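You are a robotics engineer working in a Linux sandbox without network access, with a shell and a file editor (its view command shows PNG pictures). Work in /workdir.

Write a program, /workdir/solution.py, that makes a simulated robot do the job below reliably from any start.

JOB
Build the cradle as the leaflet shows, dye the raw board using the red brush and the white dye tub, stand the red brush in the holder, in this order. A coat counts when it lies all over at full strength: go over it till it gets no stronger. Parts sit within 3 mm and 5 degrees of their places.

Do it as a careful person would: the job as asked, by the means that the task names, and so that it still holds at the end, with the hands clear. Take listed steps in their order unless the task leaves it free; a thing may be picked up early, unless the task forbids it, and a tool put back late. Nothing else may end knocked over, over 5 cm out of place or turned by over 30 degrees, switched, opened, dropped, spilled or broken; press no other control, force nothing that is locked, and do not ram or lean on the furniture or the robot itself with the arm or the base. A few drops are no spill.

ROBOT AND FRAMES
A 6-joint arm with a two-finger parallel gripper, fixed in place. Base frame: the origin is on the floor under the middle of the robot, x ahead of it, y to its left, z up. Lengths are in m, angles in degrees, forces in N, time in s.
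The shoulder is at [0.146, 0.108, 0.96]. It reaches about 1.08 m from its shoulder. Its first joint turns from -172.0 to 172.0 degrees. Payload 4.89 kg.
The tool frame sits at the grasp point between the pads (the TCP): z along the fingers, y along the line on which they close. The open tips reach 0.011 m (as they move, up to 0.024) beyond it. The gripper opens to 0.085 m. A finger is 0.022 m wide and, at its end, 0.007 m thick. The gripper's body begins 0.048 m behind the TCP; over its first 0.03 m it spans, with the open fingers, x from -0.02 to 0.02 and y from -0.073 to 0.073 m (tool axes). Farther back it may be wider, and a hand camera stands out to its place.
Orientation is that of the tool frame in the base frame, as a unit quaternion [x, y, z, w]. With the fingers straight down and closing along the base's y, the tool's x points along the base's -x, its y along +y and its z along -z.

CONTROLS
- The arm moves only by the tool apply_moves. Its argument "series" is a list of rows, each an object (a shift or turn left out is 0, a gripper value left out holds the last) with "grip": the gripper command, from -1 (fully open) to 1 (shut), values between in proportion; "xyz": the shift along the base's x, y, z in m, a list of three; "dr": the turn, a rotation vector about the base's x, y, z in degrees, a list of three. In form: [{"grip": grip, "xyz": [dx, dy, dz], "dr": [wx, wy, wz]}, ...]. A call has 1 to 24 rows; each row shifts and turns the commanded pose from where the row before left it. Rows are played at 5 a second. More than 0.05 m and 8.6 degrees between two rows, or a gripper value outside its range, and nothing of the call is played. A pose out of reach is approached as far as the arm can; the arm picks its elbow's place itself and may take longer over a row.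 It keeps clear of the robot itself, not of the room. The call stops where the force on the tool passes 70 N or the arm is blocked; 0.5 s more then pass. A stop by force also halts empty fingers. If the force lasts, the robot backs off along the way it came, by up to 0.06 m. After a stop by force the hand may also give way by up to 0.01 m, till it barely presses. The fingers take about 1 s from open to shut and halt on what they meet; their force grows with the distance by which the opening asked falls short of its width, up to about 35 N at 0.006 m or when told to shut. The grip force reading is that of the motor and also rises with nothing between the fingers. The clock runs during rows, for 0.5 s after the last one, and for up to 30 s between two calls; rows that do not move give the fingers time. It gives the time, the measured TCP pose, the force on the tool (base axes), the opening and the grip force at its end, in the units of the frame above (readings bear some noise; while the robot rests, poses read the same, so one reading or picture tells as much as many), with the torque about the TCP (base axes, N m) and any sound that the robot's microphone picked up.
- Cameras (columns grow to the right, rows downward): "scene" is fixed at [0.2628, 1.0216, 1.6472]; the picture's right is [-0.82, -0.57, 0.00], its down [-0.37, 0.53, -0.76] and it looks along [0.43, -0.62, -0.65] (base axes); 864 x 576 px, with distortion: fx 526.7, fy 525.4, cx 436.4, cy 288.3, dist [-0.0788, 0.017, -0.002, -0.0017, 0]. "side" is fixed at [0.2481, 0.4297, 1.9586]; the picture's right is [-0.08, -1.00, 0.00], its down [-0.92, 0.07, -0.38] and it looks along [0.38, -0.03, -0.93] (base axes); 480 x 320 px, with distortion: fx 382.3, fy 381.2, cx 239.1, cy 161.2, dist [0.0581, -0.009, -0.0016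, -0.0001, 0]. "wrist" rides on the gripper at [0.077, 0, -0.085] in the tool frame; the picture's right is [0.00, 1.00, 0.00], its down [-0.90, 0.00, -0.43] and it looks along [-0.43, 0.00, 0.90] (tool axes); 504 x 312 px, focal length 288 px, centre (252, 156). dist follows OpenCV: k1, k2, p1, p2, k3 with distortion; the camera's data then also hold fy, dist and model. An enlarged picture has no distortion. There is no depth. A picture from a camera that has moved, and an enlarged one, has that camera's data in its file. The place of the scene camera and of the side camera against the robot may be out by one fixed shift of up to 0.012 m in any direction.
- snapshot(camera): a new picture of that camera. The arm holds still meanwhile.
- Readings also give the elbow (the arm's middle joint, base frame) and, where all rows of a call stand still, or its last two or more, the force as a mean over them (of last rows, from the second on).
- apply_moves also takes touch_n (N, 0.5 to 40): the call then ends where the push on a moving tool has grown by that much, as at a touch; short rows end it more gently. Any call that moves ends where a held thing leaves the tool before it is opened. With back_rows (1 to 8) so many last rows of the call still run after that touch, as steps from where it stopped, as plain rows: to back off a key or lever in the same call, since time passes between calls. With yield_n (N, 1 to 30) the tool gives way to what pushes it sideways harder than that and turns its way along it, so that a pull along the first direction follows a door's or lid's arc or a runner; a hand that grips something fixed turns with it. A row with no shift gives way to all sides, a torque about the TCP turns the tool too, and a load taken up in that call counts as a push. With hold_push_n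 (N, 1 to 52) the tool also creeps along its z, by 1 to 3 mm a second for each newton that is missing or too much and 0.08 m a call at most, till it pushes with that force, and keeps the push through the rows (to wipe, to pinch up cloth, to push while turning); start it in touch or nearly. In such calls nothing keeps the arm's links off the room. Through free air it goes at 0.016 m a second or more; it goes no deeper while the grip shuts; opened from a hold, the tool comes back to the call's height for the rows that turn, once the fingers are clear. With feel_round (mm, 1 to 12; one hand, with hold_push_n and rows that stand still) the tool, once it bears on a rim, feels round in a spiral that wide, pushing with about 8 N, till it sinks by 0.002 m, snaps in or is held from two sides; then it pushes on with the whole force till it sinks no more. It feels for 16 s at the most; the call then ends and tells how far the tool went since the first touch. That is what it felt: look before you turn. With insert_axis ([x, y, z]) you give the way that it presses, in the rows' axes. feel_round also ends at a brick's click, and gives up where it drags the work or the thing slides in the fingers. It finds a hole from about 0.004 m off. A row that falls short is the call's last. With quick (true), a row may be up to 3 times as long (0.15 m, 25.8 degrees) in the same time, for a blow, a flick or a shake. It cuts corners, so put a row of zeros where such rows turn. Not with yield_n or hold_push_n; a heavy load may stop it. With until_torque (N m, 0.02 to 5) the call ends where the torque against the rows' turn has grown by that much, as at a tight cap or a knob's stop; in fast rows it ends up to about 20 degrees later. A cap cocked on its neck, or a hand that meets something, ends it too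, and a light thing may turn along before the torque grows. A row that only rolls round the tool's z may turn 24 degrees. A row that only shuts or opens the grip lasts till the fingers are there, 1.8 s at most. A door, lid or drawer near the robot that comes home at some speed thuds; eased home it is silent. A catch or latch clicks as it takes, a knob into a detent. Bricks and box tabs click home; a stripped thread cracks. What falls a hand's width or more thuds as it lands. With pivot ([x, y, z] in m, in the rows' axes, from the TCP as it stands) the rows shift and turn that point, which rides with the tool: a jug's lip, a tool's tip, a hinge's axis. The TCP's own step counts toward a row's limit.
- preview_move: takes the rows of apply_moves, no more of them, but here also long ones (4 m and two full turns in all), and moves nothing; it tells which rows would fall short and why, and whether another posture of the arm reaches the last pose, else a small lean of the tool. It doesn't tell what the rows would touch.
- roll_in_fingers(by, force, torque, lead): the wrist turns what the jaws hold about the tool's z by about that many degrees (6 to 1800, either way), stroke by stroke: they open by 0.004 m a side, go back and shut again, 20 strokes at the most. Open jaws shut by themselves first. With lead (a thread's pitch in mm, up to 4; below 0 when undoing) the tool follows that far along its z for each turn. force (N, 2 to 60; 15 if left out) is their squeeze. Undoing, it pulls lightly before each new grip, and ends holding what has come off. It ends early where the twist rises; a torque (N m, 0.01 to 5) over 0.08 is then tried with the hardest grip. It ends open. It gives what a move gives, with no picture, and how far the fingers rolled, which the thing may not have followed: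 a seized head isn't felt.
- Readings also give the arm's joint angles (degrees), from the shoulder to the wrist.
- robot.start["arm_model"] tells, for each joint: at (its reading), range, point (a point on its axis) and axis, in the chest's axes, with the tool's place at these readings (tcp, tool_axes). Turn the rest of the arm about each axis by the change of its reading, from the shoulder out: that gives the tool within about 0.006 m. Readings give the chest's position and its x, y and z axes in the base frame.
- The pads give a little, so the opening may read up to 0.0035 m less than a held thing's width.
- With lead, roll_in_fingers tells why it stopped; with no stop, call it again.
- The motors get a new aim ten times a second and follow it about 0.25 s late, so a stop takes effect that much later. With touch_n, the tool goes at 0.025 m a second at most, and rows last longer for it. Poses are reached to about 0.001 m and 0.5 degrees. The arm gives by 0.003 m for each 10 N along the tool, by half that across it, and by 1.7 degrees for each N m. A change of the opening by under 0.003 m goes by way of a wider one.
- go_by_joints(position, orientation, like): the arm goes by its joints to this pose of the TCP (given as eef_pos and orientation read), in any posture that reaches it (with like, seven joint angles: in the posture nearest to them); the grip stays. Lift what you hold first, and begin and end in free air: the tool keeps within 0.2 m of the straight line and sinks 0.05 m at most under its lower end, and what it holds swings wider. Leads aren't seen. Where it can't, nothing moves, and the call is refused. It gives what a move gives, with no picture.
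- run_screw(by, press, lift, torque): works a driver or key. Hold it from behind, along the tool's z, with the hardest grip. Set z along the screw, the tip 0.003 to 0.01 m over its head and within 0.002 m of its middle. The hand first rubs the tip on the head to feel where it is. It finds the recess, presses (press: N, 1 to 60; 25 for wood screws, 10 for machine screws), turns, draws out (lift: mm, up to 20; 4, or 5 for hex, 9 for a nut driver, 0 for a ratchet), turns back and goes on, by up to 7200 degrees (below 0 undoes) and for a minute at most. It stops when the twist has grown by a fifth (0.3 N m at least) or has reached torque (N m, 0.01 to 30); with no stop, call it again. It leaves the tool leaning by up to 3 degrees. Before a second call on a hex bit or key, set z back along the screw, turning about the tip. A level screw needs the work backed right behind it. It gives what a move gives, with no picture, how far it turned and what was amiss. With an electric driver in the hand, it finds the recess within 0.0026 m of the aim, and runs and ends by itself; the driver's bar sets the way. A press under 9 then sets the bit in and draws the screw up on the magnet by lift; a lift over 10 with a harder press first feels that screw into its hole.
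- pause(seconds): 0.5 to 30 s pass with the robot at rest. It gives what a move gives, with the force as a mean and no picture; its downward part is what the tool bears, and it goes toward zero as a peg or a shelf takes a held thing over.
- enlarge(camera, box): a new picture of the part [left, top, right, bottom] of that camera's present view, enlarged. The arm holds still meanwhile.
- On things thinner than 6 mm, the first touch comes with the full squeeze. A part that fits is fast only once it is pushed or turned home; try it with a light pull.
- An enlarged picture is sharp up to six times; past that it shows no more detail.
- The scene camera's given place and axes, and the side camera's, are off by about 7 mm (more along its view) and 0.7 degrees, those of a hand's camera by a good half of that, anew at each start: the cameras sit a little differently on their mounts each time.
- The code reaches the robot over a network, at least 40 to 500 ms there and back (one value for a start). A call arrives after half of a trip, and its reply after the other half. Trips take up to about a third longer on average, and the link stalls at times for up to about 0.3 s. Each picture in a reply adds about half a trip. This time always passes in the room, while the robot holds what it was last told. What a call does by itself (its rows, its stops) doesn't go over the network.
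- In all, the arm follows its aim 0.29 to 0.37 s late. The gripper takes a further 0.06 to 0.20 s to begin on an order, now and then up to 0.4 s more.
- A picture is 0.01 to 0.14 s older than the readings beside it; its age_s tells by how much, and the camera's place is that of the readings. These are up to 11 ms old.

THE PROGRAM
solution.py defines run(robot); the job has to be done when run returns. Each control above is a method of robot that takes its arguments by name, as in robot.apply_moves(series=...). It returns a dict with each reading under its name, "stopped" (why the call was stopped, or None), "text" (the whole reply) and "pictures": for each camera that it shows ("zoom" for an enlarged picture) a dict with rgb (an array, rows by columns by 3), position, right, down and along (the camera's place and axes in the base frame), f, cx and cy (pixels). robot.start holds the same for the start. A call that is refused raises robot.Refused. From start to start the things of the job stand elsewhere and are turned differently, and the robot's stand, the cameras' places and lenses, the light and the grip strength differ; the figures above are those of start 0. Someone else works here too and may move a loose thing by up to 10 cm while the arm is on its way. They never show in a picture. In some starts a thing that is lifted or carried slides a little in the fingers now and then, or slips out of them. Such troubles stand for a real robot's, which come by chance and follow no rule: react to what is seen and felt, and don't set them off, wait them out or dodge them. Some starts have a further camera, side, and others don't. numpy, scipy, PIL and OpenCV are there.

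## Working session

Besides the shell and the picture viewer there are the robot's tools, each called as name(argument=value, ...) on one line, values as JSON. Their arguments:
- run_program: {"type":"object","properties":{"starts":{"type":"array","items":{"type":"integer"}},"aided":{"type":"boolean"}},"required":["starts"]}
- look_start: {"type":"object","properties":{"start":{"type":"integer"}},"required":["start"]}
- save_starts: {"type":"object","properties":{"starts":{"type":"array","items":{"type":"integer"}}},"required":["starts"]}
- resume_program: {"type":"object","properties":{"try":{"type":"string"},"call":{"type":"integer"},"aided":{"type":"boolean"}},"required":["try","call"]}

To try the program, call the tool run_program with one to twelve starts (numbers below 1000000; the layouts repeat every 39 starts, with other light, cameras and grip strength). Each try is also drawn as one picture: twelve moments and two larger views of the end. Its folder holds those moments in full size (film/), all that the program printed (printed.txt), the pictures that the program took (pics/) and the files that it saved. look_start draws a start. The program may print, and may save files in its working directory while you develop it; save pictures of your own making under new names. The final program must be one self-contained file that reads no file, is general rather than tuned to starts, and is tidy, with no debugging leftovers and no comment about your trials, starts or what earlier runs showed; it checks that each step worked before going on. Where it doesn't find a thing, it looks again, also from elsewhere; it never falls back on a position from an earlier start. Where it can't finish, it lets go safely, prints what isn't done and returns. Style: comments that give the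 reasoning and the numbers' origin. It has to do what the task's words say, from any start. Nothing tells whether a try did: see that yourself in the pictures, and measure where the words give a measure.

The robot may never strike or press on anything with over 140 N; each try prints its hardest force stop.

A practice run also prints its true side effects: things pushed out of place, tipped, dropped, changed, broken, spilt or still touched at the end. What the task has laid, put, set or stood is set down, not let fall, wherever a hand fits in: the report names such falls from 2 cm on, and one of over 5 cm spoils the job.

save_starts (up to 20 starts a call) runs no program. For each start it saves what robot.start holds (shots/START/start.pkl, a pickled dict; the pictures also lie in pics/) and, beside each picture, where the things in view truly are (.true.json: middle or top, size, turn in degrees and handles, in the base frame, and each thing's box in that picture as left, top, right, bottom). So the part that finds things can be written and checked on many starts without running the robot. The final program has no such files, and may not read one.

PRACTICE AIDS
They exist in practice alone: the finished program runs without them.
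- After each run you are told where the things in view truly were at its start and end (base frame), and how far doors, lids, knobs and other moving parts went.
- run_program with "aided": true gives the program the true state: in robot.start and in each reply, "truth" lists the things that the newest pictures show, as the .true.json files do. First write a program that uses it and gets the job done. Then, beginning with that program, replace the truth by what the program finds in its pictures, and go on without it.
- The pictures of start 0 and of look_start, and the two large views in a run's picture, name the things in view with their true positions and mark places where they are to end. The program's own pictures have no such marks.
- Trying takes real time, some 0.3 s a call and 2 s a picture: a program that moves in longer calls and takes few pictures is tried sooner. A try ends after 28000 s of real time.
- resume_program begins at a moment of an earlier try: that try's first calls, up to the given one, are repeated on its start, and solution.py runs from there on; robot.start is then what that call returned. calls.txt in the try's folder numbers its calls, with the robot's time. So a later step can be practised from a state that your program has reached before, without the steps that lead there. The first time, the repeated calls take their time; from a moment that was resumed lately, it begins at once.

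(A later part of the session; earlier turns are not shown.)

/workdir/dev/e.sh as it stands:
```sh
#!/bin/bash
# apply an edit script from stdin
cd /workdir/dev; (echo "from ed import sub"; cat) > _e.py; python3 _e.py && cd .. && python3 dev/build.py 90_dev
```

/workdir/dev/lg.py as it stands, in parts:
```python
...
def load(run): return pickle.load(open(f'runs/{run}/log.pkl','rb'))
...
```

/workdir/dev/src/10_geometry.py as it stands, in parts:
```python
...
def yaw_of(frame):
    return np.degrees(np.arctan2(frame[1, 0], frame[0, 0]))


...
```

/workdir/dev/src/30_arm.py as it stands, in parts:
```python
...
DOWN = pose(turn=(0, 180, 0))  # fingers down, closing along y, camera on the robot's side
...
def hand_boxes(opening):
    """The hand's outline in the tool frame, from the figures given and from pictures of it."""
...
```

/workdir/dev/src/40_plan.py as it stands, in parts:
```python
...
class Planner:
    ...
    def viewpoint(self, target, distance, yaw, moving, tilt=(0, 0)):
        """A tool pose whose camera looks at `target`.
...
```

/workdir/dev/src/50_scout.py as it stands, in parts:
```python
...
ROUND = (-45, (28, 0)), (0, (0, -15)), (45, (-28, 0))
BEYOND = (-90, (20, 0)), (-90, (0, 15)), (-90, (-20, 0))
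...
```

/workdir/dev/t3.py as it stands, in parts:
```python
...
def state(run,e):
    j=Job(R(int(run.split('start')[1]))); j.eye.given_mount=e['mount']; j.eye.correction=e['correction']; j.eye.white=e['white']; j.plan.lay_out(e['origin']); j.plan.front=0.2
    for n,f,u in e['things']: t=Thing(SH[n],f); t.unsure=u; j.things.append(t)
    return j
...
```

```bash
cd /workdir; cat dev/src/30_arm.py dev/src/35_eye.py
```

```text
# ---------------------------------------------------------------- the arm
DOWN = pose(turn=(0, 180, 0))  # fingers down, closing along y, camera on the robot's side
WIDE_OPEN = 0.085
ROW_SHIFT, ROW_TURN = 0.04, 7.5  # per row, under the limits of 0.05 m and 8.6 degrees


def fingertip(opening):
    """How far the tips reach past the TCP: they swing on links 57 mm long, from 11 to 24 mm."""
    link = 0.05715
    return 0.024 - link + np.sqrt(link ** 2 - (opening / 2 - 0.0055) ** 2)


def hand_boxes(opening):
    """The hand's outline in the tool frame, from the figures given and from pictures of it."""
    half, tip = opening / 2 / MM, fingertip(opening) / MM
    spans = [(-20, 20, -45, 45, -100, -48), (-40, 40, -40, 40, -300, -78),  # palm, body and wrist
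             (-57, 99, -15, 15, -135, -82)]  # camera, its strut and the plug opposite
    # Each finger hangs on a slanting link, 16 mm thick, from its heel up to the knuckle.
    heel, knuckle = np.array([half + 25, tip - 51]), np.array([57 + 0.17 * half, -63 - 0.55 * half])
    slant = np.degrees(np.arctan2(knuckle[0] - heel[0], heel[1] - knuckle[1]))
    length = np.linalg.norm(knuckle - heel)
    side = np.concatenate([
        boxes((-11, 11, half, half + 8, tip - 11, tip), (-11, 11, half, half + 14, tip - 42, tip - 11),
              (-19, 19, half, half + 22, -50, tip - 42), (-15, 15, 0, knuckle[0] + 6, -100, knuckle[1])),
        pose((0, *heel * MM), (slant, 0, 0)) @ boxes((-15, 15, -8, 8, -length - 6, 6))])
    return np.concatenate([boxes(*spans), side, flat((0, 0, 0), 180) @ side])


class Arm:
    """Moves the tool through poses.

    The tool drifts a few millimetres off its commanded pose as it travels, but its reading is true.
    So every move starts from the reading, and fine work goes in short steps that each correct the last.
    """

    def __init__(self, robot):
        self.robot = robot
        self.reading = robot.start
        self.last = self.tool  # where the latest call began
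        self.holding = 0  # the width of what is held
        model = robot.start["arm_model"]
        point, axis = np.array(model["point"]), np.array(model["axis"])

        def link(a, b):
            return np.linalg.norm(np.cross(point[b] - point[a], axis[1]))

        self.shoulder = point[0] + robot.start["chest position"]
        self.length = link(1, 3) + link(3, 4)
        self.side_offset = (point[5] - point[0]) @ axis[1]
        self.wrist_offset = (point[5] - point[6]) @ axis[5]
        self.hand_length = (model["tcp"] - point[5]) @ axis[6]
        self.roll_limit = model["range"][6][1]

    @property
    def tool(self):
        turn = Rotation.from_quat(self.reading["orientation"]).as_rotvec(degrees=True)
        return pose(self.reading["eef_pos"], turn)

    @property
    def opening(self):
        return self.reading["gripper_width"]

    @property
    def force(self):
        """The force on the tool; the mean over a call's still rows has half the noise of one reading."""
        return np.array(self.reading.get("mean force", self.reading["ft_force"]))

    def posture(self, tools):
        """Shoulder heading, forearm end and wrist roll for tool poses, in closed form."""
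        centre = tools[:, :3, 3] - self.hand_length * tools[:, :3, 2] - self.shoulder
        distance = np.hypot(centre[:, 0], centre[:, 1])
        heading = (np.arctan2(centre[:, 1], centre[:, 0])
                   - np.arcsin(np.minimum(self.side_offset / distance, 1)))
        left = np.column_stack([-np.sin(heading), np.cos(heading), 0 * heading])
        outward = unit(np.cross(tools[:, :3, 2], left))
        forearm_end = centre - self.wrist_offset * outward - self.side_offset * left
        roll = np.arctan2((outward * tools[:, :3, 1]).sum(1), -(outward * tools[:, :3, 0]).sum(1))
        return np.degrees(heading), forearm_end, np.degrees(roll)

    def spare_reach(self, tools):
        """How much farther the arm could stretch at each pose; below 0 it does not get there."""
        _, forearm_end, roll = self.posture(np.reshape(tools, (-1, 4, 4)))
        spare = self.length - np.linalg.norm(forearm_end, axis=1)
        return np.where(abs(roll) < self.roll_limit - 4, spare, -1.0)

    def line(self, start, end, step=ROW_SHIFT):
        """Poses on a straight line, a row apart, turning the way that the last joint allows."""
        ends = np.array([start, end])
        heading, _, roll = self.posture(ends)
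        # The turn is split into a yaw and a lean, so that what is held level stays level.
        # The yaw is unwrapped by the joint's angle.
        spin = Rotation.from_matrix((ends @ DOWN)[:, :3, :3])
        quat = spin.as_quat()
        yaw = np.degrees(2 * np.arctan2(quat[:, 2], quat[:, 3]))
        yaw = heading - roll + wrap(yaw - heading + roll)
        lean = (Rotation.from_euler("z", -yaw[:, None], degrees=True) * spin).as_rotvec(degrees=True)
        angle = abs(yaw[1] - yaw[0]) + np.linalg.norm(lean[1] - lean[0])
        shift = end[:3, 3] - start[:3, 3]
        rows = int(np.ceil(max(np.linalg.norm(shift) / step, angle / ROW_TURN, 1)))
        s = np.arange(1, rows + 1)[:, None] / rows
        return list(flat(start[:3, 3] + s * shift, yaw[0] + s[:, 0] * (yaw[1] - yaw[0]))
                    @ pose(turn=lean[0] + s * (lean[1] - lean[0])) @ DOWN)

    def play(self, rows, **options):
        """Plays rows; returns whether they ended at a touch that was asked for."""
        self.last = self.tool
        self.reading = self.robot.apply_moves(series=rows, **options)
        stop = self.reading["stopped"] or ""
        touched = "as much as was asked" in stop
        if stop and not touched:
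            self.reading = self.robot.pause(seconds=1)  # lets the fingers close up if they are empty
        if self.opening < self.holding - 0.006:
            self.holding = 0
            raise Trouble("it slipped out of the fingers")
        if stop and not touched:
            raise Trouble(f"the arm was stopped: {stop}")
        return touched

    def follow(self, path, **options):
        """Runs through the poses; returns whether that ended at a touch."""
        while len(path):
            stretch = [self.tool] + self.line(self.tool, path[0], 0.048) + list(path[1:])
            stretch, path = stretch[:23], stretch[23:]
            rows = [{"xyz": (b[:3, 3] - a[:3, 3]).tolist(), "dr": turn_of(b @ inv(a)).tolist()}
                    for a, b in zip(stretch, stretch[1:])]
            if self.play(rows + [{}, {}], **options):  # the still rows let it come to rest
                return True
        return False

    def straight(self, end, step=ROW_SHIFT, **options):
        return self.follow(self.line(self.tool, end, step), **options)

    def settle(self, target, within=0.0007):
        """Corrects the pose till it is that close to the target; each move jitters by 0.4 mm."""
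        for _ in range(4):
            off = target @ inv(self.tool)
            if abs(target - self.tool)[:3, 3].max() < within and np.linalg.norm(turn_of(off)) < 0.25:
                break
            self.straight(target)

    def creep(self, target, step, touch):
        """Goes to the target in corrected steps; returns whether it touched something on the way."""
        return any(self.straight(waypoint, touch_n=touch) for waypoint in self.line(self.tool, target, step))

    def grip(self, opening):
        """Sets the fingers to that opening; 0 shuts them with the full force."""
        self.holding = 0
        self.play([{"grip": float(np.clip(1 - 2 * opening / WIDE_OPEN, -1, 1))}])


# ---------------------------------------------------------------- seeing
# How far a fit may move a thing: shifts (m) and turns (degrees) about its middle, along the base's axes.
SLIDING = np.array([0.010, 0.010, 0, 0, 0, 5])
FLOATING = np.array([0.010, 0.010, 0.010, 0, 0, 5])
TUMBLING = np.array([0.010, 0.010, 0.010, 5, 5, 5])
LEANING = 0.4 * TUMBLING
MOUNT_ERROR = np.array([0.003, 0.003, 0.006, 0.4, 0.4, 0.4])  # as the robot's data sheet gives it
CORNERS = np.array(list(itertools.product((-1, 1), repeat=3)))


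def colours(rgb):
    """log(R / G), log(G / B) and log lightness: a colour cast only shifts them."""
    logs = np.log(cv2.GaussianBlur(rgb.astype(np.float32), (0, 0), 0.8) + 4)
    return np.dstack([logs[..., 0] - logs[..., 1], logs[..., 1] - logs[..., 2], logs.mean(2)])


def sample(image, pixels):
    """The image's values at those (column, row) places; NaN outside it."""
    flat_pixels = pixels.reshape(-1, 2).astype(np.float32)
    padded = np.resize(flat_pixels, (len(flat_pixels) // 1000 + 1, 1000, 2))  # remap wants short rows
    values = cv2.remap(image, padded, None, cv2.INTER_LINEAR, borderValue=(np.nan,) * 4)
    return values.reshape(-1, *image.shape[2:])[:len(flat_pixels)].reshape(pixels.shape[:-1] + image.shape[2:])


def camera_of(picture):
    axes = Rotation.from_matrix(np.column_stack([picture["right"], picture["down"], picture["along"]]))
    return pose(picture["position"], axes.as_rotvec(degrees=True))


class View:
    """A picture from the hand's camera, with the fingers blanked out."""

    def __init__(self, eye, picture, opening):
        self.eye, self.rgb = eye, picture["rgb"]
        self.given = camera_of(picture)
        self.focal = picture["f"]
        self.centre = np.array([picture["cx"], picture["cy"]]) - 0.5
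        fingers = np.zeros(self.rgb.shape[:2], np.uint8)
        for corners in apply(inv(eye.mount) @ hand_boxes(opening)[3:], CORNERS):
            if corners[:, 2].min() > 0.005:
                cv2.fillConvexPoly(fingers, cv2.convexHull(self.pixels(corners).astype(np.int32)), 1)
        self.blank = np.where(cv2.dilate(fingers, np.ones((7, 7))), np.nan, 0).astype(np.float32)
        self.colour = colours(self.rgb) + self.blank[..., None]
        # For edges: lightness and two colour differences, weighted to show wood against a grey as clearly.
        mix = np.array([[1, 1, 1], [6, -6, 0], [0, 6, -6]], np.float32) / 3
        self.signal = cv2.GaussianBlur(self.rgb.astype(np.float32), (0, 0), 0.6) @ mix.T + self.blank[..., None]
        self.maps = {}

    @property
    def camera(self):
        return self.given @ self.eye.correction

    def pixels(self, seen):
        return self.focal * seen[..., :2] / np.maximum(seen[..., 2:], 1e-3) + self.centre

    def project(self, points):
        return self.pixels(apply(inv(self.camera), points))

    def likeness(self, tint):
        """For each pixel, from 0 to 1, how well it fits a tint."""
        if tint not in self.maps:
            red, yellow, lightness = np.moveaxis(self.colour - self.eye.white, 2, 0)
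            values = np.degrees(np.arctan2(yellow, red)), np.hypot(red, yellow), lightness
            self.maps[tint] = np.prod([np.clip(0.5 + np.minimum(value - low, high - value) / soft, 0, 1)
                                       for value, (low, high), soft in zip(values, tint, (6, 0.05, 0.3))], axis=0)
        return self.maps[tint]

    def outline(self, shape, frame, covers):
        """The edge points in sight, in the shape's frame; their tangents; and which have the background beside them."""
        eye = apply(inv(frame), self.camera[:3, 3])
        point, one, other, widths = shape.edges.transpose(1, 0, 2)
        tangent, sight = np.cross(one, other), unit(eye - point)
        facing = np.column_stack([(one * sight).sum(1), (other * sight).sum(1)])
        rim = facing.min(1) < 0
        # The two edges of a face that shows as a sliver, only a pixel or two wide, run into each other.
        shows = facing * widths[:, :2].clip(0.012, 0.06) * self.focal / np.linalg.norm(eye - point, axis=1)[:, None]
        keep = np.where(rim, shows.max(1) > 1.2, shows.min(1) > 2.4) & (abs((tangent * sight).sum(1)) < 0.995)
        outward = unit(np.cross(tangent, sight))
        outward *= np.sign((outward * (one + other)).sum(1))[:, None]
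        outward[~rim] = unit(one + other)[~rim]
        screens = np.concatenate([shape.solid, inv(frame) @ swollen(covers, 0.0015)])
        keep[keep] = ~blocked(eye, (point + 3e-4 * (one + other))[keep], screens)
        return (point + FILLET * (outward - one - other))[keep], tangent[keep], outward[keep], rim[keep]

    def find_edges(self, shape, frame, covers, reach):
        """Searches across each edge point, `reach` pixels either way, for the strongest step in the picture.

        Gives the points, their normals in the picture, the steps' places along these, and their strengths.
        """
        point, tangent, outward, rim = self.outline(shape, frame, covers)
        at = self.project(apply(frame, point))
        along = unit(self.project(apply(frame, point + MM * tangent)) - at)
        normal = along[:, ::-1] * (1, -1)
        normal *= np.sign(((self.project(apply(frame, point + MM * outward)) - at) * normal).sum(1))[:, None]
        offsets = np.arange(-reach - 1.5, reach + 1.6, 0.5)
        across = at[:, None] + offsets[:, None] * normal[:, None]
        profile = np.mean([sample(self.signal, across + s * along[:, None]) for s in (-1, 0, 1)], axis=0)
        step = np.linalg.norm(profile[:, 2:] - profile[:, :-2], axis=2) / (profile[:, :, :1].mean(1) + 20)
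        peak = (step[:, 1:-1] >= step[:, :-2]) & (step[:, 1:-1] > step[:, 2:])
        # At a rim the thing's tint should end; elsewhere any step counts, the nearer the better.
        like = np.nan_to_num(sample(self.likeness(shape.tint), across))
        ends = np.clip(like[:, :-4] - like[:, 4:], 0, 1) * rim[:, None]
        merit = np.sqrt(step[:, 1:-1]) * peak * (1 + 2 * ends) * np.exp(-0.5 * (offsets[2:-2] / (reach + 0.5)) ** 2)
        seen = np.nonzero(np.isfinite(step).all(1))[0]
        best = merit[seen].argmax(1)
        before, top, after = (step[seen, best + k] for k in range(3))
        shift = offsets[best + 2] + 0.25 * np.clip((after - before) / (2 * top - before - after + 1e-9), -1, 1)
        strength = np.clip(top / 0.05, 0, 1) ** 2 * peak[seen, best]  # grain and noise make steps of about 0.01
        return point[seen], normal[seen], (at[seen] * normal[seen]).sum(1) + shift, strength


class Eye:
    """Finds things in views: roughly by their tint, then finely by their edges."""

    def __init__(self, robot, arm):
        self.robot, self.arm = robot, arm
        self.given_mount = inv(arm.tool) @ camera_of(robot.start["pictures"]["wrist"])
        self.correction = np.eye(4)
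        self.white = np.zeros(3, np.float32)
        self.random = np.random.default_rng(0)

    @property
    def mount(self):
        return self.given_mount @ self.correction

    def look(self):
        return View(self, self.robot.snapshot(camera="wrist")["pictures"]["wrist"], self.arm.opening)

    def balance(self, views):
        """Takes the bench, the largest light and nearly grey area, for white."""
        colour = np.concatenate([view.colour.reshape(-1, 3) for view in views])
        grey = colour[np.hypot(colour[:, 0], colour[:, 1]) < 0.22]
        self.white = np.median(grey[grey[:, 2] > np.percentile(grey[:, 2], 60)], axis=0)
        for view in views:
            view.maps.clear()

    def tinted(self, tint, views, points):
        """From 0 to 1, how well all views that see a point agree that it has the tint; NaN if none sees it."""
        logs = np.log(0.1 + 0.9 * np.array([sample(view.likeness(tint), view.project(points)) for view in views]))
        count = np.isfinite(logs).sum(0)
        return np.where(count, (np.exp(np.nansum(logs, axis=0) / np.maximum(count, 1)) - 0.1) / 0.9, np.nan)

    def match(self, shape, views, frames):
        """Near 1 for poses with the tint inside the outline and not around it."""
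        core, shell = (self.tinted(shape.tint, views, apply(frames, probes)) for probes in (shape.core, shape.shell))
        return np.nan_to_num(core, nan=0.3).mean(-1) - 0.7 * np.nan_to_num(shell, nan=0.3).mean(-1)

    @staticmethod
    def nudged(shape, frame, change, pivot=None):
        """The pose shifted along and turned about the pivot's axes; by default the base's, at its middle."""
        if pivot is None:
            pivot = pose(apply(frame, shape.core.mean(0)))
        return pivot @ pose(change[..., :3], change[..., 3:]) @ inv(pivot) @ frame

    def climb(self, shape, views, frames, give, pivot=None):
        """Lets the best-matching of the poses climb, each by itself; gives those that end apart, best first."""
        score = np.concatenate([self.match(shape, views, part) for part in np.array_split(frames, 10)])
        frames = frames[np.argsort(-score)]
        # Of nearly equal poses only the best goes on, so that one look-alike cannot crowd out the thing.
        cells = np.round(np.column_stack([frames[:, :3, 3] / (3 * give[:3].max()), 2 * frames[:, :3, 0]]))
        frames = frames[np.sort(np.unique(cells, axis=0, return_index=True)[1])[:40]]
        for scale in np.geomspace(1.2, 0.1, 12):
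            change = self.random.normal(size=(len(frames), 16, 6)) * give * scale
            change[:, 0] = 0
            tries = np.array([self.nudged(shape, frame, steps, pivot) for frame, steps in zip(frames, change)])
            score = self.match(shape, views, tries)
            frames, score = tries[range(len(frames)), score.argmax(1)], score.max(1)
        distinct = []
        for frame in frames[np.argsort(-score)]:
            if all(np.linalg.norm(frame[:3, 3] - other[:3, 3]) > 0.008 for other in distinct):
                distinct.append(frame)
        return distinct

    def fit(self, shape, frame, views, give, covers, reach=4, pivot=None, calibrate=False):
        """Fits the shape's edges to the views; gives the pose and the share of edges that the views bear out.

        With `calibrate` the camera's place on the hand is fitted along with it.
        """
        scale = np.concatenate([give, MOUNT_ERROR * calibrate])
        free = np.nonzero(scale)[0]
        before = self.correction

        def placed(x):
            self.correction = before @ pose((x * scale)[6:9], (x * scale)[9:])
            return self.nudged(shape, frame, (x * scale)[:6], pivot)

        def misses(x):
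            moved = placed(x)
            return np.concatenate([(view.project(apply(moved, point)) * normal).sum(1) - found
                                   for view, (point, normal, found, _) in zip(views, edges)])

        x = np.zeros(12)
        for pixels in (reach, reach, max(reach / 2, 2), 2, 1.5):
            edges = [view.find_edges(shape, placed(x), covers, pixels) for view in views]
            strength = np.concatenate([edge[3] for edge in edges])
            if len(strength) < 12:
                return placed(0 * x), 0.0
            miss = misses(x)
            slopes = np.column_stack([(misses(x + 0.01 * np.eye(12)[k]) - miss) / 0.01 for k in free])
            step = np.zeros(len(free))
            for tolerance in pixels * np.array([1, 0.5, 0.33, 0.33]):
                # Neighbouring points err alike, so each counts as if it were good to only a pixel.
                weighted = slopes.T * strength / (1 + ((miss + slopes @ step) / tolerance) ** 2)
                step = -np.linalg.solve(weighted @ slopes + np.eye(len(free)), weighted @ miss + x[free])
            x[free] += step
        borne = self.borne_out(shape, placed(x), views, covers)
        return placed(x), float(borne.sum() / max(len(borne), 12))

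    @staticmethod
    def borne_out(shape, frame, views, covers):
        """For each edge point in sight, from 0 to 1, how well it shows within 0.8 pixels or, close up, 0.5 mm."""
        borne = []
        for view in views:
            point, normal, found, strength = view.find_edges(shape, frame, covers, 1.5)
            point = apply(frame, point)
            slack = np.maximum(0.8, 0.0005 * view.focal / np.linalg.norm(point - view.camera[:3, 3], axis=1))
            borne.append(strength * np.exp(-0.5 * (((view.project(point) * normal).sum(1) - found) / slack) ** 2))
        return np.concatenate(borne)

    def track(self, shape, frame, views, give, covers, reach, roam, slide, pivot=None):
        """A fit that also tries poses farther off than the edges lead, unless it is plainly right.

        These are some multiples of `roam` away or, as long edges fit all along their line, slid by up to `slide`.
        """
        fits = [max((self.fit(shape, frame, views, give, covers, pixels, pivot) for pixels in (reach, reach / 3)),
                    key=lambda fit: fit[1])]
        if fits[0][1] > 0.74:
            return fits[0]
        shown = self.borne_out(shape, fits[0][0], views, covers).sum()
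        near = self.nudged(shape, frame, 2 * roam * self.random.standard_t(3, (3000, 6)).clip(-6, 6), pivot)
        slid = fits[0][0] @ pose(np.outer(np.linspace(-slide, slide, 200), (1, 0, 0)))
        for starts in (near, slid):
            for start in self.climb(shape, views, starts, roam, pivot)[:4]:
                moved, borne = self.fit(shape, start, views, give, covers, reach, pivot)
                # To count it has to be clearly better, and not just have its missing edges out of sight.
                if self.borne_out(shape, moved, views, covers).sum() > shown + 4:
                    fits.append((moved, borne - 0.1))
        return max(fits, key=lambda fit: fit[1])

    def nails_shown(self, frame, views, covers):
        """How much darker than their surroundings the places are where a bar at this pose has its nails."""
        dark = []
        for view in views:
            points = apply(frame, NAILS)
            points = points[~blocked(view.camera[:3, 3], points, np.concatenate([frame @ BAR.solid, covers]))]
            thin = cv2.morphologyEx(colours(view.rgb)[..., 2], cv2.MORPH_BLACKHAT, np.ones((7, 7)))
            dark += list(sample(thin + view.blank, view.project(points)))
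        return np.nansum(dark) / len(NAILS) / len(views)
```

```bash
cd /workdir; cat dev/t12.py; cat dev/src/90_dev.py dev/src/96_drop.py dev/src/98_tub.py; cat dev/sm.sh dev/lg.py dev/drop.sh; ls; ls tries 2>/dev/null | tail -15
```

```text
# what would the planner do with the lost brush of a log (its pose hunted anew)?
import sys; sys.path[:0]=['.','dev']
from t3 import *
from solution import _truth_of
def show(g,F): return 'none' if g.frame is None else f"c{g.cost:.1f} w{g.width*1000:.0f} roll{g.roll} at {(g.frame[:3,3]*1000).round()} z {(F@g.frame)[:3,2].round(2)}"
for run,i in eval(sys.argv[1]):
    L=lg.load(run); j=state(run,L[i]); V=[view(j,L[k],k) for k in(i,i+1,i+2)]; T=[x for k in(i,i+1,i+2) for x in L[k]['truth']]
    cam=V[1].camera; c=cam[:3,3]+cam[:3,2]*(0.83-cam[2,3])/cam[2,2]; b=j.all_of(BRUSH)[0]; t0=time.time()
    sc,f=j.hunt(b,V,pose(c)@boxes((-200,200,-200,200,-30,130))[0])
    print(run,i,round(float(sc),2),None if f is None else _truth_of(Thing(BRUSH,f),T,0)+f' up {f[2,:3].round(2)}',f'{time.time()-t0:.0f}s',flush=True)
    if f is None: continue
    b.frame,b.unsure=f,False; goals=[j.all_of(HOLDER)[0].frame@t@IN_HOLDER for t in(np.eye(4),HALF_TURN)]; t0=time.time()
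    W=j.plan.ways_to_take(b,f); g=min((j.plan.best_for(b,W,[G]) for G in goals),key=lambda g:g.cost); print('   ways',len(W),W and show(W[0],f),'| direct',show(g,f),f'{time.time()-t0:.0f}s',flush=True)
    if g.cost>7 and W:
        g,s=j.plan.by_way_of(b,W,goals); print('   staged',show(g,f),None if s is None else ((apply(inv(j.plan.origin),s[:3,3])*1000).round(),s[2,:3].round(1),round(yaw_of(s))),f'{time.time()-t0:.0f}s',flush=True)
Lost=Trouble
import pickle as _pk, time as _time, traceback as _tb
LOG=[]; J=[None]; STOP_AFTER=None
def _truth_of(t,T,off):
    c=apply(t.frame,(0,0,{BEARER:.012,BAR:.018,BOARD:.0083,BRUSH:.006,TUB:.028}.get(t.shape,0)))
    c2=[x for x in T if 'centre' in x and x['name'] in {BEARER:['notched bearer'],BAR:['short nail bar'],BOARD:['raw board'],BRUSH:['red brush'],TUB:['white dye tub']}.get(t.shape,[])]
    if not c2: return ''
    x=min(c2,key=lambda x:np.linalg.norm(c-x['centre'])); yaw=wrap(yaw_of(t.frame)-x['yaw']-(90 if t.shape is BAR else 0))
    if t.shape is not BAR: yaw=wrap(2*yaw)/2
    tilt=np.degrees(np.arccos(np.clip(t.frame[2,0 if t.shape is BRUSH else 2],-1,1)))
    return f"err {((c-x['centre'])*1000).round(1)}"+('' if t.shape in(TUB,BRUSH) else f" yaw {yaw:.1f}")+(f" tilt {tilt:.0f}/{x['tilt']}" if x['tilt'] or tilt>1.5 else '')
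def _err(t): return f"{t.shape.name} {_truth_of(t,LOG[-1]['truth'] or [],0)}"
_look=Eye.look
def _dev_look(self):
    import sys
    r=self.robot.snapshot(camera='wrist'); p=dict(r['pictures']['wrist']); v=View(self,p,self.arm.opening); rgb=p.pop('rgb'); p['png']=cv2.imencode('.png',rgb[:,:,::-1])[1]; j=J[0]
    f=sys._getframe(2)
    while f.f_code.co_name in('look_at','look_round','<listcomp>','wrapped','look'): f=f.f_back
    LOG.append(dict(tag=f.f_code.co_name,cam='wrist',pic=p,reading={k:x for k,x in self.arm.reading.items() if k not in('pictures','text','truth')},truth=r.get('truth'),things=[(t.shape.name,t.frame.copy(),t.unsure) for t in j.things],
        held=None if not j.held else (j.held.shape.name,j.grasp.copy()),correction=self.correction.copy(),white=self.white.copy(),mount=self.given_mount,origin=j.plan.origin))
    v.index=len(LOG)-1
    return v
Eye.look=_dev_look
def _wrap(cls,name,before=None,after=None):
    f=getattr(cls,name)
    def wrapped(self,*a,**k):
        b=before(self,*a,**k) if before else None; r=f(self,*a,**k)
        if after: after(self,r,b,*a,**k)
        return r
    setattr(cls,name,wrapped)
_Q=[0]
_wrap(Eye,'fit',after=lambda s,r,b,*a,**k:_Q.__setitem__(0,r[1]))
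_wrap(Scout,'survey',after=lambda s,r,b:print('survey',s.plan.origin[:3,3].round(4),round(yaw_of(s.plan.origin),2),'cam',(s.eye.correction[:3,3]*1000).round(1),turn_of(s.eye.correction).round(2),'front',round(s.plan.front,3),
   *[f"\n   {t.shape.name} {(apply(inv(s.plan.origin),t.place)*1000).round(1)} {yaw_of(t.frame):.1f} {_truth_of(t,[x for e in LOG[:3] for x in e['truth'] or []],0)}" for t in s.things[1:]]))
_wrap(Eye,'track',after=lambda s,r,b,*a,**k:_Q.__setitem__(0,r[1]))
_wrap(Scout,'sighted',after=lambda s,r,b,t,v,*a:print(f"   sight #{v[-1].index}/{len(v)} q{_Q[0]:.2f}",_err(Thing(t.shape,r)) if r is not None else t.shape.name+' NONE '+_err(t)))
def _limit(s,*a):
    if s.arm.reading['clock']>LIMIT[0]: raise RuntimeError('dev time limit')
LIMIT=[1500]
_wrap(Job,'step',before=_limit)
_wrap(Scout,'find_again',before=lambda s,t:print('find_again',t.shape.name,t.place.round(3),'#',len(LOG)),after=lambda s,r,b,t:print(f'   found q{_Q[0]:.2f}',t.place.round(3),_err(t)))
_wrap(Handler,'take',before=lambda s,p,g:print(f"take {p.shape.name} t={s.arm.reading['clock']} cost {g.cost:.1f} roll {g.roll} w {g.width:.3f} at {(g.frame[:3,3]*1000).round()} z {(p.frame@g.frame)[:3,2].round(2)}"))
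_wrap(Handler,'measure_hold',before=lambda s:s.grasp.copy(),after=lambda s,r,b:print(f"   hold #{r.index} q{_Q[0]:.2f} moved {((b@inv(s.grasp))[:3,3]*1000).round(1)} {turn_of(b@inv(s.grasp)).round(1)}",_err(s.held)))
_wrap(Handler,'feel_about',before=lambda s,g:(s.arm.tool,s.arm.reading['clock']),after=lambda s,r,b,g:print(f"   felt {r} at {(g[:3,:3].T@(s.arm.tool-b[0])[:3,3]*1000).round(1)} in {s.arm.reading['clock']-b[1]:.0f}s F {s.arm.force}"))
_wrap(Handler,'seat',after=lambda s,r,b,g:print(f"   seat {r} left {(s.arm.tool-g@s.grasp)[2,3]*1000:.1f} F {s.arm.force}"))
_wrap(Handler,'press_home',after=lambda s,r,b,g:print(f"   pressed left {r*1000:.1f} off {((s.arm.tool@inv(s.grasp)-g)[:2,3]*1000).round(1)} F {s.arm.force}"))
_wrap(Job,'measure_coat',after=lambda s,r,b,bd:print(f'   coat #{len(LOG)-1}',((r-(s.shades[0] if s.shades else 0))*100).round().filled(-99).astype(int).tolist()))
_wrap(Job,'paint',before=lambda s,b,l:_F.clear(),after=lambda s,r,b,*a:print('   paint F',_F[-16:]))
_F=[]
_wrap(Arm,'play',after=lambda s,r,b,*a,**k:_F.append(round(float(s.force[2]),1)))
_run=run; _init=Job.__init__
def _dev_init(self,robot): J[0]=self; _init(self,robot)
Job.__init__=_dev_init
def run(robot):
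    t=_time.process_time()
    try: _run(robot)
    except Exception: print(_tb.format_exc())
    _pk.dump(LOG,open('log.pkl','wb'))
    print('cpu',round(_time.process_time()-t),'clock',J[0].arm.reading['clock'],'pictures',len(LOG)); print(' '*1700)
_wrap(Planner,'way_to_slide',after=lambda s,r,b,p:print('slide',r[0].shape.name,'self' if r[0] is p else 'other',(apply(inv(r[0].frame),r[1][:3,3])*1000).round(),r[1][:3,2].round(2),(r[2][:3,3]*1000).round()))
_wrap(Planner,'by_way_of',after=lambda s,r,b,*a:print('   staged',round(r[0].cost,1),None if r[1] is None else (apply(inv(s.origin),r[1][:3,3])*1000).round()))
_wrap(Handler,'attainable',after=lambda s,r,b,g:np.linalg.norm(turn_of(r@inv(g)))>1 and print('   tipped',np.linalg.norm(turn_of(r@inv(g))).round()))
# test: things are let go of in mid-carry, to practise recovery
LIMIT[0]=1500
MODE=__MODE__
_D=dict(n=0,rng=None,last=-99)
_follow=Arm.follow; _travel=Scout.travel
def _drop_travel(self,end):
    if _D['rng'] is None: _D['rng']=np.random.default_rng(int(self.arm.robot.start['pictures']['wrist']['rgb'].sum())+__SEED__)
    rng=_D['rng']; h=self.held
    if h and _D['n']<MODE['most'] and rng.random()<MODE['brush' if h.shape is BRUSH else 'part'] and self.arm.reading['clock']<MODE.get('until',1100):
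        load=(inv(self.grasp)@h.shape.middle)[:3,3]; path=self.plan.route(end,self.moving(),self.plan.obstacles(h),load); arm=self.arm
        if np.linalg.norm(end[:3,3]-arm.tool[:3,3])>0.06:
            _D['n']+=1; k=int(rng.integers(1,len(path))); 
            if k>6: arm.follow(path[:k-5]); path=path[k-5:k]
            else: path=path[:k]
            st=[arm.tool]+arm.line(arm.tool,path[0],0.048)+list(path[1:])
            rows=[{"xyz":(b[:3,3]-a[:3,3]).tolist(),"dr":turn_of(b@inv(a)).tolist()} for a,b in zip(st,st[1:])]
            rows[-1]['grip']=float(np.clip(1-2*(arm.opening+0.012)/WIDE_OPEN,-1,1)); arm.last=arm.tool
            arm.reading=arm.robot.apply_moves(series=rows+[{},{}]); F=arm.tool@inv(self.grasp)
            print('DROP',h.shape.name,(apply(inv(self.plan.origin),(F@h.shape.middle)[:3,3])*1000).round(),'t',arm.reading['clock'])
            arm.reading=arm.robot.apply_moves(series=[{'grip':1.0}]); arm.reading=arm.robot.pause(seconds=1)
            if arm.opening<arm.holding-0.006:
                arm.holding=0; raise Lost('it slipped out of the fingers')
            print('   caught again',arm.opening)
    return _travel(self,end)
Scout.travel=_drop_travel
if MODE.get('nodye'): Job.dye=lambda s:setattr(s,'coated',True)
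if MODE.get('quick'):
    def _quick_paint(self,board,lane):
        self.travel(self.upright_at(apply(board.frame,(0,lane,BOARD.size[2]+0.02)))@self.grasp); self.measure_hold()
    Job.paint=_quick_paint; DYED=-1; NO_STRONGER=9
    _dye=Job.dye
    def _more(self):
        _dye(self); self.coated=_D['n']>=MODE['most'] or len(self.shades)>3
    Job.dye=_more


# test: the brush is let go of in and around the tub and holder; nothing is built
LIMIT[0]=1500
_T=dict(n=0,rng=None)
Job.open_seat=lambda s:None
Job.occupant=lambda s,shape,seat:Thing(shape,s.plan.origin@seat)
Job.inspect=lambda s:True
def _tub_dye(self):
    if _T['rng'] is None: _T['rng']=np.random.default_rng(int(self.arm.robot.start['pictures']['wrist']['rgb'].sum())+1)
    rng=_T['rng']; arm=self.arm
    if _T['n']>=5 or arm.reading['clock']>1000: self.coated=True; return
    if not self.held: self.take_brush()
    tub=self.all_of(TUB)[0]; _T['n']+=1; self.shades.append(0)
    tool=lambda h,o=(0,0):self.upright_at(tub.place+(*o,h))@self.grasp
    if rng.random()<0.5:
        h=rng.uniform(0.014,0.07); self.travel(tool(0.08)); self.measure_hold(); arm.settle(tool(0.08),0.003); arm.creep(tool(h),0.035,touch=3); o=np.zeros(2)
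    else:
        h=0.08; o=rng.normal(size=2)*0.02; self.travel(tool(h,o))
    print('DROP tub',round(h*1000),(o*1000).round(),'t',arm.reading['clock']); arm.last=arm.tool
    arm.reading=arm.robot.apply_moves(series=[{'grip':1.0}]); arm.reading=arm.robot.pause(seconds=1); arm.holding=0
    raise Lost('it slipped out of the fingers')
Job.dye=_tub_dye
#!/bin/bash
# short story of runs
for r in "$@"; do echo "== $r"; grep -E "DROP|Setback|^take|found|leaflet|caught|felt|shove|Done|Not done|Error" runs/$r/printed.txt | sed 's/  */ /g; s/nail bar/bar/g; s/Setback: /!/; s/ roll 0//; s/ w 0\.0[0-9]* / /; s/it slipped out of the fingers/slip/; s/ F \[.*//' | cut -c1-${W:-84} | uniq | head -${N:-60}; done
import pickle,cv2,numpy as np,sys
def load(run): return pickle.load(open(f'runs/{run}/log.pkl','rb'))
def img(e): return cv2.imdecode(e['pic']['png'],1)
def sheet(items,cols=3,w=504):
    ims=[]
    for lab,im in items:
        im=cv2.resize(im,(w,int(w*0.62)),interpolation=cv2.INTER_AREA if im.shape[1]>w else cv2.INTER_CUBIC); cv2.putText(im,lab,(4,15),0,0.5,(0,255,255),1); ims.append(im)
    while len(ims)%cols: ims.append(ims[0]*0)
    cv2.imwrite('dev/s.png',np.vstack([np.hstack(ims[i:i+cols]) for i in range(0,len(ims),cols)]))
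if __name__=='__main__':
    L=load(sys.argv[1])
    if len(sys.argv)==2: print(' '.join(f"{i}:{e['tag']}({e['reading']['gripper_width']*1000:.0f})" for i,e in enumerate(L)))
    else:
        idx=[int(a) for a in sys.argv[4:]]; sheet([(f"{i} {L[i]['tag']}",img(L[i])) for i in idx],int(sys.argv[2]),int(sys.argv[3]))
#!/bin/bash
cd /workdir; python3 dev/build.py 90_dev 96_drop; sed -i "s/__MODE__/$1/; s/__SEED__/${2:-0}/" solution.py; python3 -c "import solution"
dev
pics
runs
shots
solution.py
start0
```

```bash
cd /workdir; cat dev/t3.py; cat > dev/t21.py <<'EOF'
import sys; sys.path[:0]=['.','dev']
from t3 import *
L=lg.load('028_start61'); j=state('028_start61',L[66])
for c in [(0.92,-0.22,0.83),(0.85,0.1,0.83),(0.9,0.5,0.83),(0.8,-0.3,0.83)]:
  c=np.array(c)
  for name,S in (('ROUND',ROUND),('BEYOND',BEYOND),('+90',[(90,t) for _,t in BEYOND]),('180',[(170,t) for _,t in BEYOND])):
    out=[]
    for yaw,tilt in S:
        try:
            t=j.plan.viewpoint(c,0.32,yaw,hand_boxes(0.085),tilt); out.append(((t@j.eye.mount)[:3,3]-c).round(2).tolist()+[round(yaw_of(t@DOWN))])
        except NoWay: out.append(None)
    print(c,name,out)
EOF
python3 dev/t21.py; python3 dev/lg.py 028_start61; python3 dev/lg.py 028_start61 3 504 66 67 68
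```

```text
# replay of hunts on look_round triples of a log: every loose thing near the middle is searched as if lost
import sys,time; sys.path[:0]=['.','dev']
import lg,pickle,solution as S
from solution import *
from solution import _truth_of
SH={s.name:s for s in (PLATE,LEAFLET,HOLDER,BRUSH,TUB,BOARD,BEARER,BAR)}
class R:
    def __init__(s,n): s.start=pickle.load(open(f'shots/{n%39}/start.pkl','rb'))
def state(run,e):
    j=Job(R(int(run.split('start')[1]))); j.eye.given_mount=e['mount']; j.eye.correction=e['correction']; j.eye.white=e['white']; j.plan.lay_out(e['origin']); j.plan.front=0.2
    for n,f,u in e['things']: t=Thing(SH[n],f); t.unsure=u; j.things.append(t)
    return j
def view(j,e,i=0):
    p=dict(e['pic']); p['rgb']=lg.img(e)[:,:,::-1].copy(); v=View(j.eye,p,e['reading']['gripper_width']); v.index=i; return v
if __name__=='__main__':
    run=sys.argv[1]; L=lg.load(run)
    for i in map(int,sys.argv[2:]):
        j=state(run,L[i]); V=[view(j,L[k],k) for k in(i,i+1,i+2)]; T=[x for k in(i,i+1,i+2) for x in L[k]['truth']]
        cam=V[1].camera; c=cam[:3,3]+cam[:3,2]*(0.83-cam[2,3])/cam[2,2]
        lost=[t for t in j.things if t.unsure]
        for t in lost+[t for t in j.all_of(TUB,BRUSH,*PARTS) if not t.unsure and np.linalg.norm(t.centre[:2]-c[:2])<0.16]:
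            t0=time.time(); sc,f=j.hunt(t,V,pose(c)@boxes((-200,200,-200,200,-30,130))[0])
            print(run,i,'LOST' if t.unsure else '',t.shape.name,round(float(sc),2),f'{np.linalg.norm(f[:2,3]-c[:2])*1000:.0f}mm '+_truth_of(Thing(t.shape,f),T,0) if f is not None else None,f'{time.time()-t0:.0f}s',flush=True)
            if t.unsure and f is not None and sc>CERTAIN: t.frame,t.unsure=f,False
[ 0.92 -0.22  0.83] ROUND [[-0.18, -0.1, 0.24, -27], [-0.17, 0.02, 0.36, 0], [-0.07, 0.17, 0.26, 24]]
[ 0.92 -0.22  0.83] BEYOND [[-0.13, -0.08, 0.28, -72], [-0.08, 0.04, 0.31, -86], [-0.07, 0.13, 0.28, -103]]
[ 0.92 -0.22  0.83] +90 [[-0.05, -0.1, 0.3, 89], [-0.08, 0.04, 0.31, 98], [-0.03, 0.12, 0.3, 85]]
[ 0.92 -0.22  0.83] 180 [[-0.0, -0.11, 0.3, 163], [0.06, 0.01, 0.31, 171], [0.0, 0.11, 0.3, -167]]
[0.85 0.1  0.83] ROUND [[-0.09, -0.2, 0.34, -25], [-0.08, 0.0, 0.31, 0], [-0.1, 0.14, 0.27, 27]]
[0.85 0.1  0.83] BEYOND [[0.0, -0.11, 0.3, -90], [0.03, -0.01, 0.32, -92], [0.0, 0.11, 0.3, -90]]
[0.85 0.1  0.83] +90 [[-0.0, -0.11, 0.3, 90], [0.0, -0.01, 0.32, 90], [-0.03, 0.11, 0.3, 86]]
[0.85 0.1  0.83] 180 [[-0.0, -0.11, 0.3, 149], [0.08, -0.0, 0.31, 157], [-0.0, 0.11, 0.3, 179]]
[0.9  0.5  0.83] ROUND [[-0.14, -0.27, 0.26, -16], [-0.17, -0.05, 0.27, 0], [-0.21, 0.03, 0.24, 4]]
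[0.9  0.5  0.83] BEYOND [[-0.13, -0.21, 0.31, -64], [-0.15, -0.15, 0.34, -69], [-0.11, 0.07, 0.38, -88]]
[0.9  0.5  0.83] +90 [[-0.13, -0.21, 0.31, 91], [-0.13, -0.14, 0.35, 88], [-0.2, -0.01, 0.25, 71]]
[0.9  0.5  0.83] 180 [[-0.07, -0.15, 0.28, 158], [-0.06, -0.08, 0.3, 163], [-0.09, 0.05, 0.3, 171]]
[ 0.8  -0.3   0.83] ROUND [[-0.14, -0.09, 0.27, -29], [-0.08, 0.0, 0.31, 0], [-0.0, 0.19, 0.35, 31]]
[ 0.8  -0.3   0.83] BEYOND [[-0.07, -0.08, 0.3, -79], [-0.02, 0.04, 0.32, -90], [0.0, 0.11, 0.3, -90]]
[ 0.8  -0.3   0.83] +90 [[-0.0, -0.11, 0.3, 90], [0.06, 0.01, 0.31, 94], [-0.0, 0.14, 0.38, 90]]
[ 0.8  -0.3   0.83] 180 [[-0.0, -0.11, 0.3, 163], [0.08, -0.0, 0.31, 171], [-0.0, 0.11, 0.3, 179]]
0:sweep(85) 1:sweep(85) 2:sweep(85) 3:survey(85) 4:survey(85) 5:survey(85) 6:survey(85) 7:survey(85) 8:take(34) 9:take(34) 10:measure_hold(24) 11:measure_hold(24) 12:deliver(44) 13:find_again(44) 14:find_again(44) 15:find_again(44) 16:sweep(44) 17:sweep(44) 18:sweep(44) 19:find_again(44) 20:find_again(44) 21:find_again(44) 22:sweep(44) 23:sweep(44) 24:sweep(44) 25:sweep(44) 26:take(44) 27:take(44) 28:measure_hold(24) 29:measure_hold(24) 30:deliver(64) 31:take(70) 32:take(70) 33:measure_hold(30) 34:measure_hold(30) 35:deliver(40) 36:take(70) 37:take(70) 38:measure_hold(30) 39:measure_hold(30) 40:deliver(71) 41:take(85) 42:take(85) 43:measure_hold(56) 44:measure_hold(56) 45:deliver(85) 46:take_brush(85) 47:take_brush(85) 48:take_brush(85) 49:take_brush(85) 50:take(52) 51:take(52) 52:measure_hold(12) 53:measure_hold(12) 54:measure_hold(12) 55:measure_hold(12) 56:measure_hold(12) 57:measure_hold(12) 58:measure_hold(12) 59:measure_hold(12) 60:measure_hold(12) 61:measure_hold(12) 62:measure_hold(12) 63:measure_hold(12) 64:measure_hold(12) 65:measure_hold(12) 66:find_again(85) 67:find_again(85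) 68:find_again(85) 69:find_again(85) 70:find_again(85) 71:find_again(85) 72:find_again(85) 73:find_again(85) 74:find_again(85) 75:take(26) 76:take(26) 77:find_again(85) 78:find_again(85) 79:find_again(85) 80:find_again(85) 81:find_again(85) 82:find_again(85) 83:find_again(85) 84:find_again(85) 85:find_again(85) 86:find_again(85) 87:find_again(85) 88:find_again(85) 89:sweep(85) 90:sweep(85) 91:sweep(85) 92:find_again(85) 93:find_again(85) 94:find_again(85) 95:sweep(85) 96:sweep(85) 97:sweep(85) 98:sweep(85) 99:find_again(85) 100:find_again(85) 101:find_again(85) 102:take(52) 103:take(52)
```

View /workdir/dev/s.png

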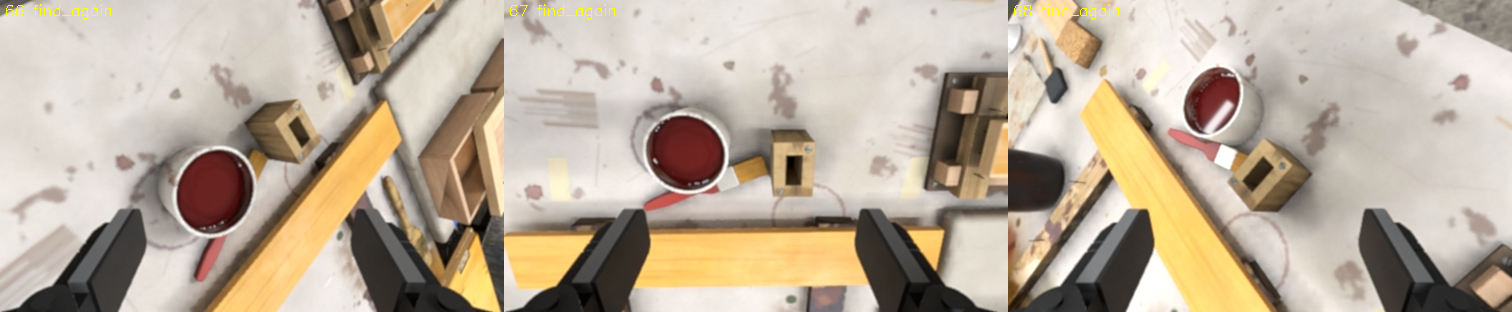

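```bash
cd /workdir; dev/e.sh <<'EOF'
sub('50','BEYOND = (-90, (20, 0)), (-90, (0, 15)), (-90, (-20, 0))','BEYOND = (150, (20, 0)), (150, (0, 15)), (150, (-20, 0))')
EOF
python3 dev/t12.py "[('028_start61',66),('028_start61',69),('028_start61',72),('028_start61',83)]"; cat dev/t13.py
```

```text
028_start61 66 1.37 err [ 0.4 -1.1  1. ] tilt 89/90 up [0.01 0.1  0.99] 10s
   ways 18 c8.7 w16 roll15 at [59.  0. 33.] z [ 0.    0.27 -0.96] | direct none 3s
   staged 11.1 [-500.    0.    0.]
   staged c11.1 w16 roll15 at [59.  0. 33.] z [ 0.    0.27 -0.96] (array([-500.,    0.,    0.]), array([0., 0., 1.]), 180) 3s
028_start61 69 1.32 err [ 225.  -178.8   84.7] tilt 43/90 up [ 0.73 -0.68  0.09] 9s
   ways 0 [] | direct none 2s
028_start61 72 0.0 None 9s
028_start61 83 1.08 err [ 218.2 -177.6  101.6] tilt 29/90 up [0.88 0.48 0.03] 10s
   ways 0 [] | direct none 2s
# coverage: random resting places of a fallen brush / part
import sys; sys.path[:0]=['.','dev']
from mk import *
kind,seed,count=sys.argv[1],int(sys.argv[2]),int(sys.argv[3]); rng=np.random.default_rng(seed); res=[]; bad=[]
def setup(n):
    j=Mock(n); j.sweep=lambda *a:None; j.look_at=lambda *a:None; j.survey(); return j
for k in range(count):
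    n=int(rng.integers(25)); j=setup(n); O=j.plan.origin; tub,holder=j.all_of(TUB)[0],j.all_of(HOLDER)[0]
    parts=[p for sh in (BEARER,BAR,BOARD) for p in j.all_of(sh)]
    done=5 if kind=='brush' else int(rng.integers(5))
    if kind!='brush':
        if rng.random()<.5: parts[:2]=parts[1::-1]
        if rng.random()<.5: parts[2:4]=parts[3:1:-1]
    for p,(sh,seat) in zip(parts[:done],SEATS): p.frame=O@seat
    t=j.all_of(BRUSH)[0] if kind=='brush' else parts[done]; home=t.frame; mode=''
    goals=[holder.frame@u@IN_HOLDER for u in(np.eye(4),HALF_TURN)] if kind=='brush' else j.goals(*SEATS[done])
    for _ in range(5000):
        if kind=='brush':
            P=[holder.place,tub.place,O[:3,3]]; a,b=rng.choice(3,2,replace=False); s=rng.random(); p=P[a]*s+P[b]*(1-s); yaw=rng.uniform(0,360)
            if k%5==0: mode='tub'; f=flat(tub.place,yaw)@pose((-0.034,0,0.035),(0,-20,0))@pose(np.negative(TIP)); break
            f=flat(np.append(p[:2]+rng.normal(size=2)*0.025,0.8),yaw)@pose((0.07,0,0))
        else:
            s=rng.random()**2; f=flat(np.append((home[:2,3]*(1-s)+goals[0][:2,3]*s)+rng.normal(size=2)*0.012,0.8),yaw_of(home)+rng.normal()*8)
        obst=np.concatenate([j.plan.obstacles(t)[2:],j.plan.ground[1:]])
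        if gaps(f@t.shape.hull,obst).min()>0 and apply(inv(O),f[:3,3])[1]<0.19: break
    t.frame=f; t0=time.time(); W=j.plan.ways_to_take(t,f); g=min((j.plan.best_for(t,W,[G]) for G in goals),key=lambda g:g.cost); r='direct'
    if g.cost>7 and W:
        g2,s=j.plan.by_way_of(t,W,goals)
        if g2.cost+1<g.cost: g,r=g2,'staged'
    if g.frame is None: r='NOGRASP' if not W else 'NOSPOT'; bad.append((n,done,t.shape.name,f,[(x.shape.name,x.frame) for x in j.things],O,j.things.index(t)))
    res.append(r)
    if r.isupper() or time.time()-t0>15: print(n,t.shape.name,mode,r,(apply(inv(O),f[:3,3])*1000).round(),round(yaw_of(inv(O)@f)),f'c{g.cost:.1f} {time.time()-t0:.0f}s',flush=True)
import collections; print(kind,collections.Counter(res)); pickle.dump(bad,open(f'dev/bad_{kind}{seed}.pkl','wb'))
```

```bash
cd /workdir; ls runs/028_start61; grep -n "snapshot" runs/028_start61/calls.txt | sed -n 64,69p; python3 - <<'EOF'
import sys; sys.path[:0]=['dev']
import lg
L=lg.load('028_start61'); print(L[66]['reading']['clock'], L[66]['held'], [ (n,u) for n,f,u in L[66]['things']])
EOF
tail -30 runs/028_start61/printed.txt | cut -c1-150; cat dev/build.py
```

```text
calls.txt
film
film.png
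log.pkl
pics
printed.txt
solution.py
385:385 761.5 s snapshot
387:387 766.3 s snapshot
399:399 791.6 s snapshot
428:428 846.1 s snapshot
430:430 850.5 s snapshot
432:432 855.8 s snapshot
846.0 None [('plate', False), ('leaflet', False), ('holder', False), ('red brush', True), ('white dye tub', False), ('board', False), ('bearer', False), ('bearer', False), ('nail bar', False), ('nail bar', False)]
Setback: the fingers missed the red brush
find_again red brush [ 0.92  -0.22   0.798] # 77
Setback: found no clear route
find_again red brush [ 0.92  -0.22   0.798] # 80
Setback: found no clear route
find_again red brush [ 0.92  -0.22   0.798] # 83
   found q0.30 [ 1.107 -0.453  0.964] red brush err [ 187.5 -236.3  163.3] tilt 63/90
take red brush t=1151.9 cost 6.4 roll 0 w 0.012 at [81. 14.  6.] z [ 0.83 -0.33 -0.45]
   sight #102/1 q0.48 red brush err [ 248.7 -224.   163.3] tilt 63/90
   sight #103/1 q0.34 red brush NONE red brush err [ 248.7 -224.   163.3] tilt 63/90
Setback: the red brush is not where it was
find_again red brush [ 1.168 -0.441  0.964] # 104
Setback: found no place to look from
find_again red brush [ 1.168 -0.441  0.964] # 104
Setback: found no place to look from
find_again red brush [ 1.168 -0.441  0.964] # 104
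Setback: found no place to look from
find_again red brush [ 1.168 -0.441  0.964] # 104
Setback: found no place to look from
find_again red brush [ 1.168 -0.441  0.964] # 104
Setback: found no place to look from
find_again red brush [ 1.168 -0.441  0.964] # 104
Setback: found no place to look from
find_again red brush [ 1.168 -0.441  0.964] # 104
Setback: found no place to look from
find_again red brush [ 1.168 -0.441  0.964] # 104
Setback: found no place to look from
Not done: the coat is not known to be at full strength; the brush is not in the holder; the red brush was lost from sight
cpu 246 clock 1198.9 pictures 104
                                                                                                                                                      
import glob,sys,os
os.chdir('/workdir')
fs=sorted(glob.glob('dev/src/[0-8]*.py'))
extra=[f'dev/src/{a}.py' for a in sys.argv[1:]]
open('solution.py','w').write(''.join(open(f).read() for f in fs+extra).rstrip()+'\n')
```

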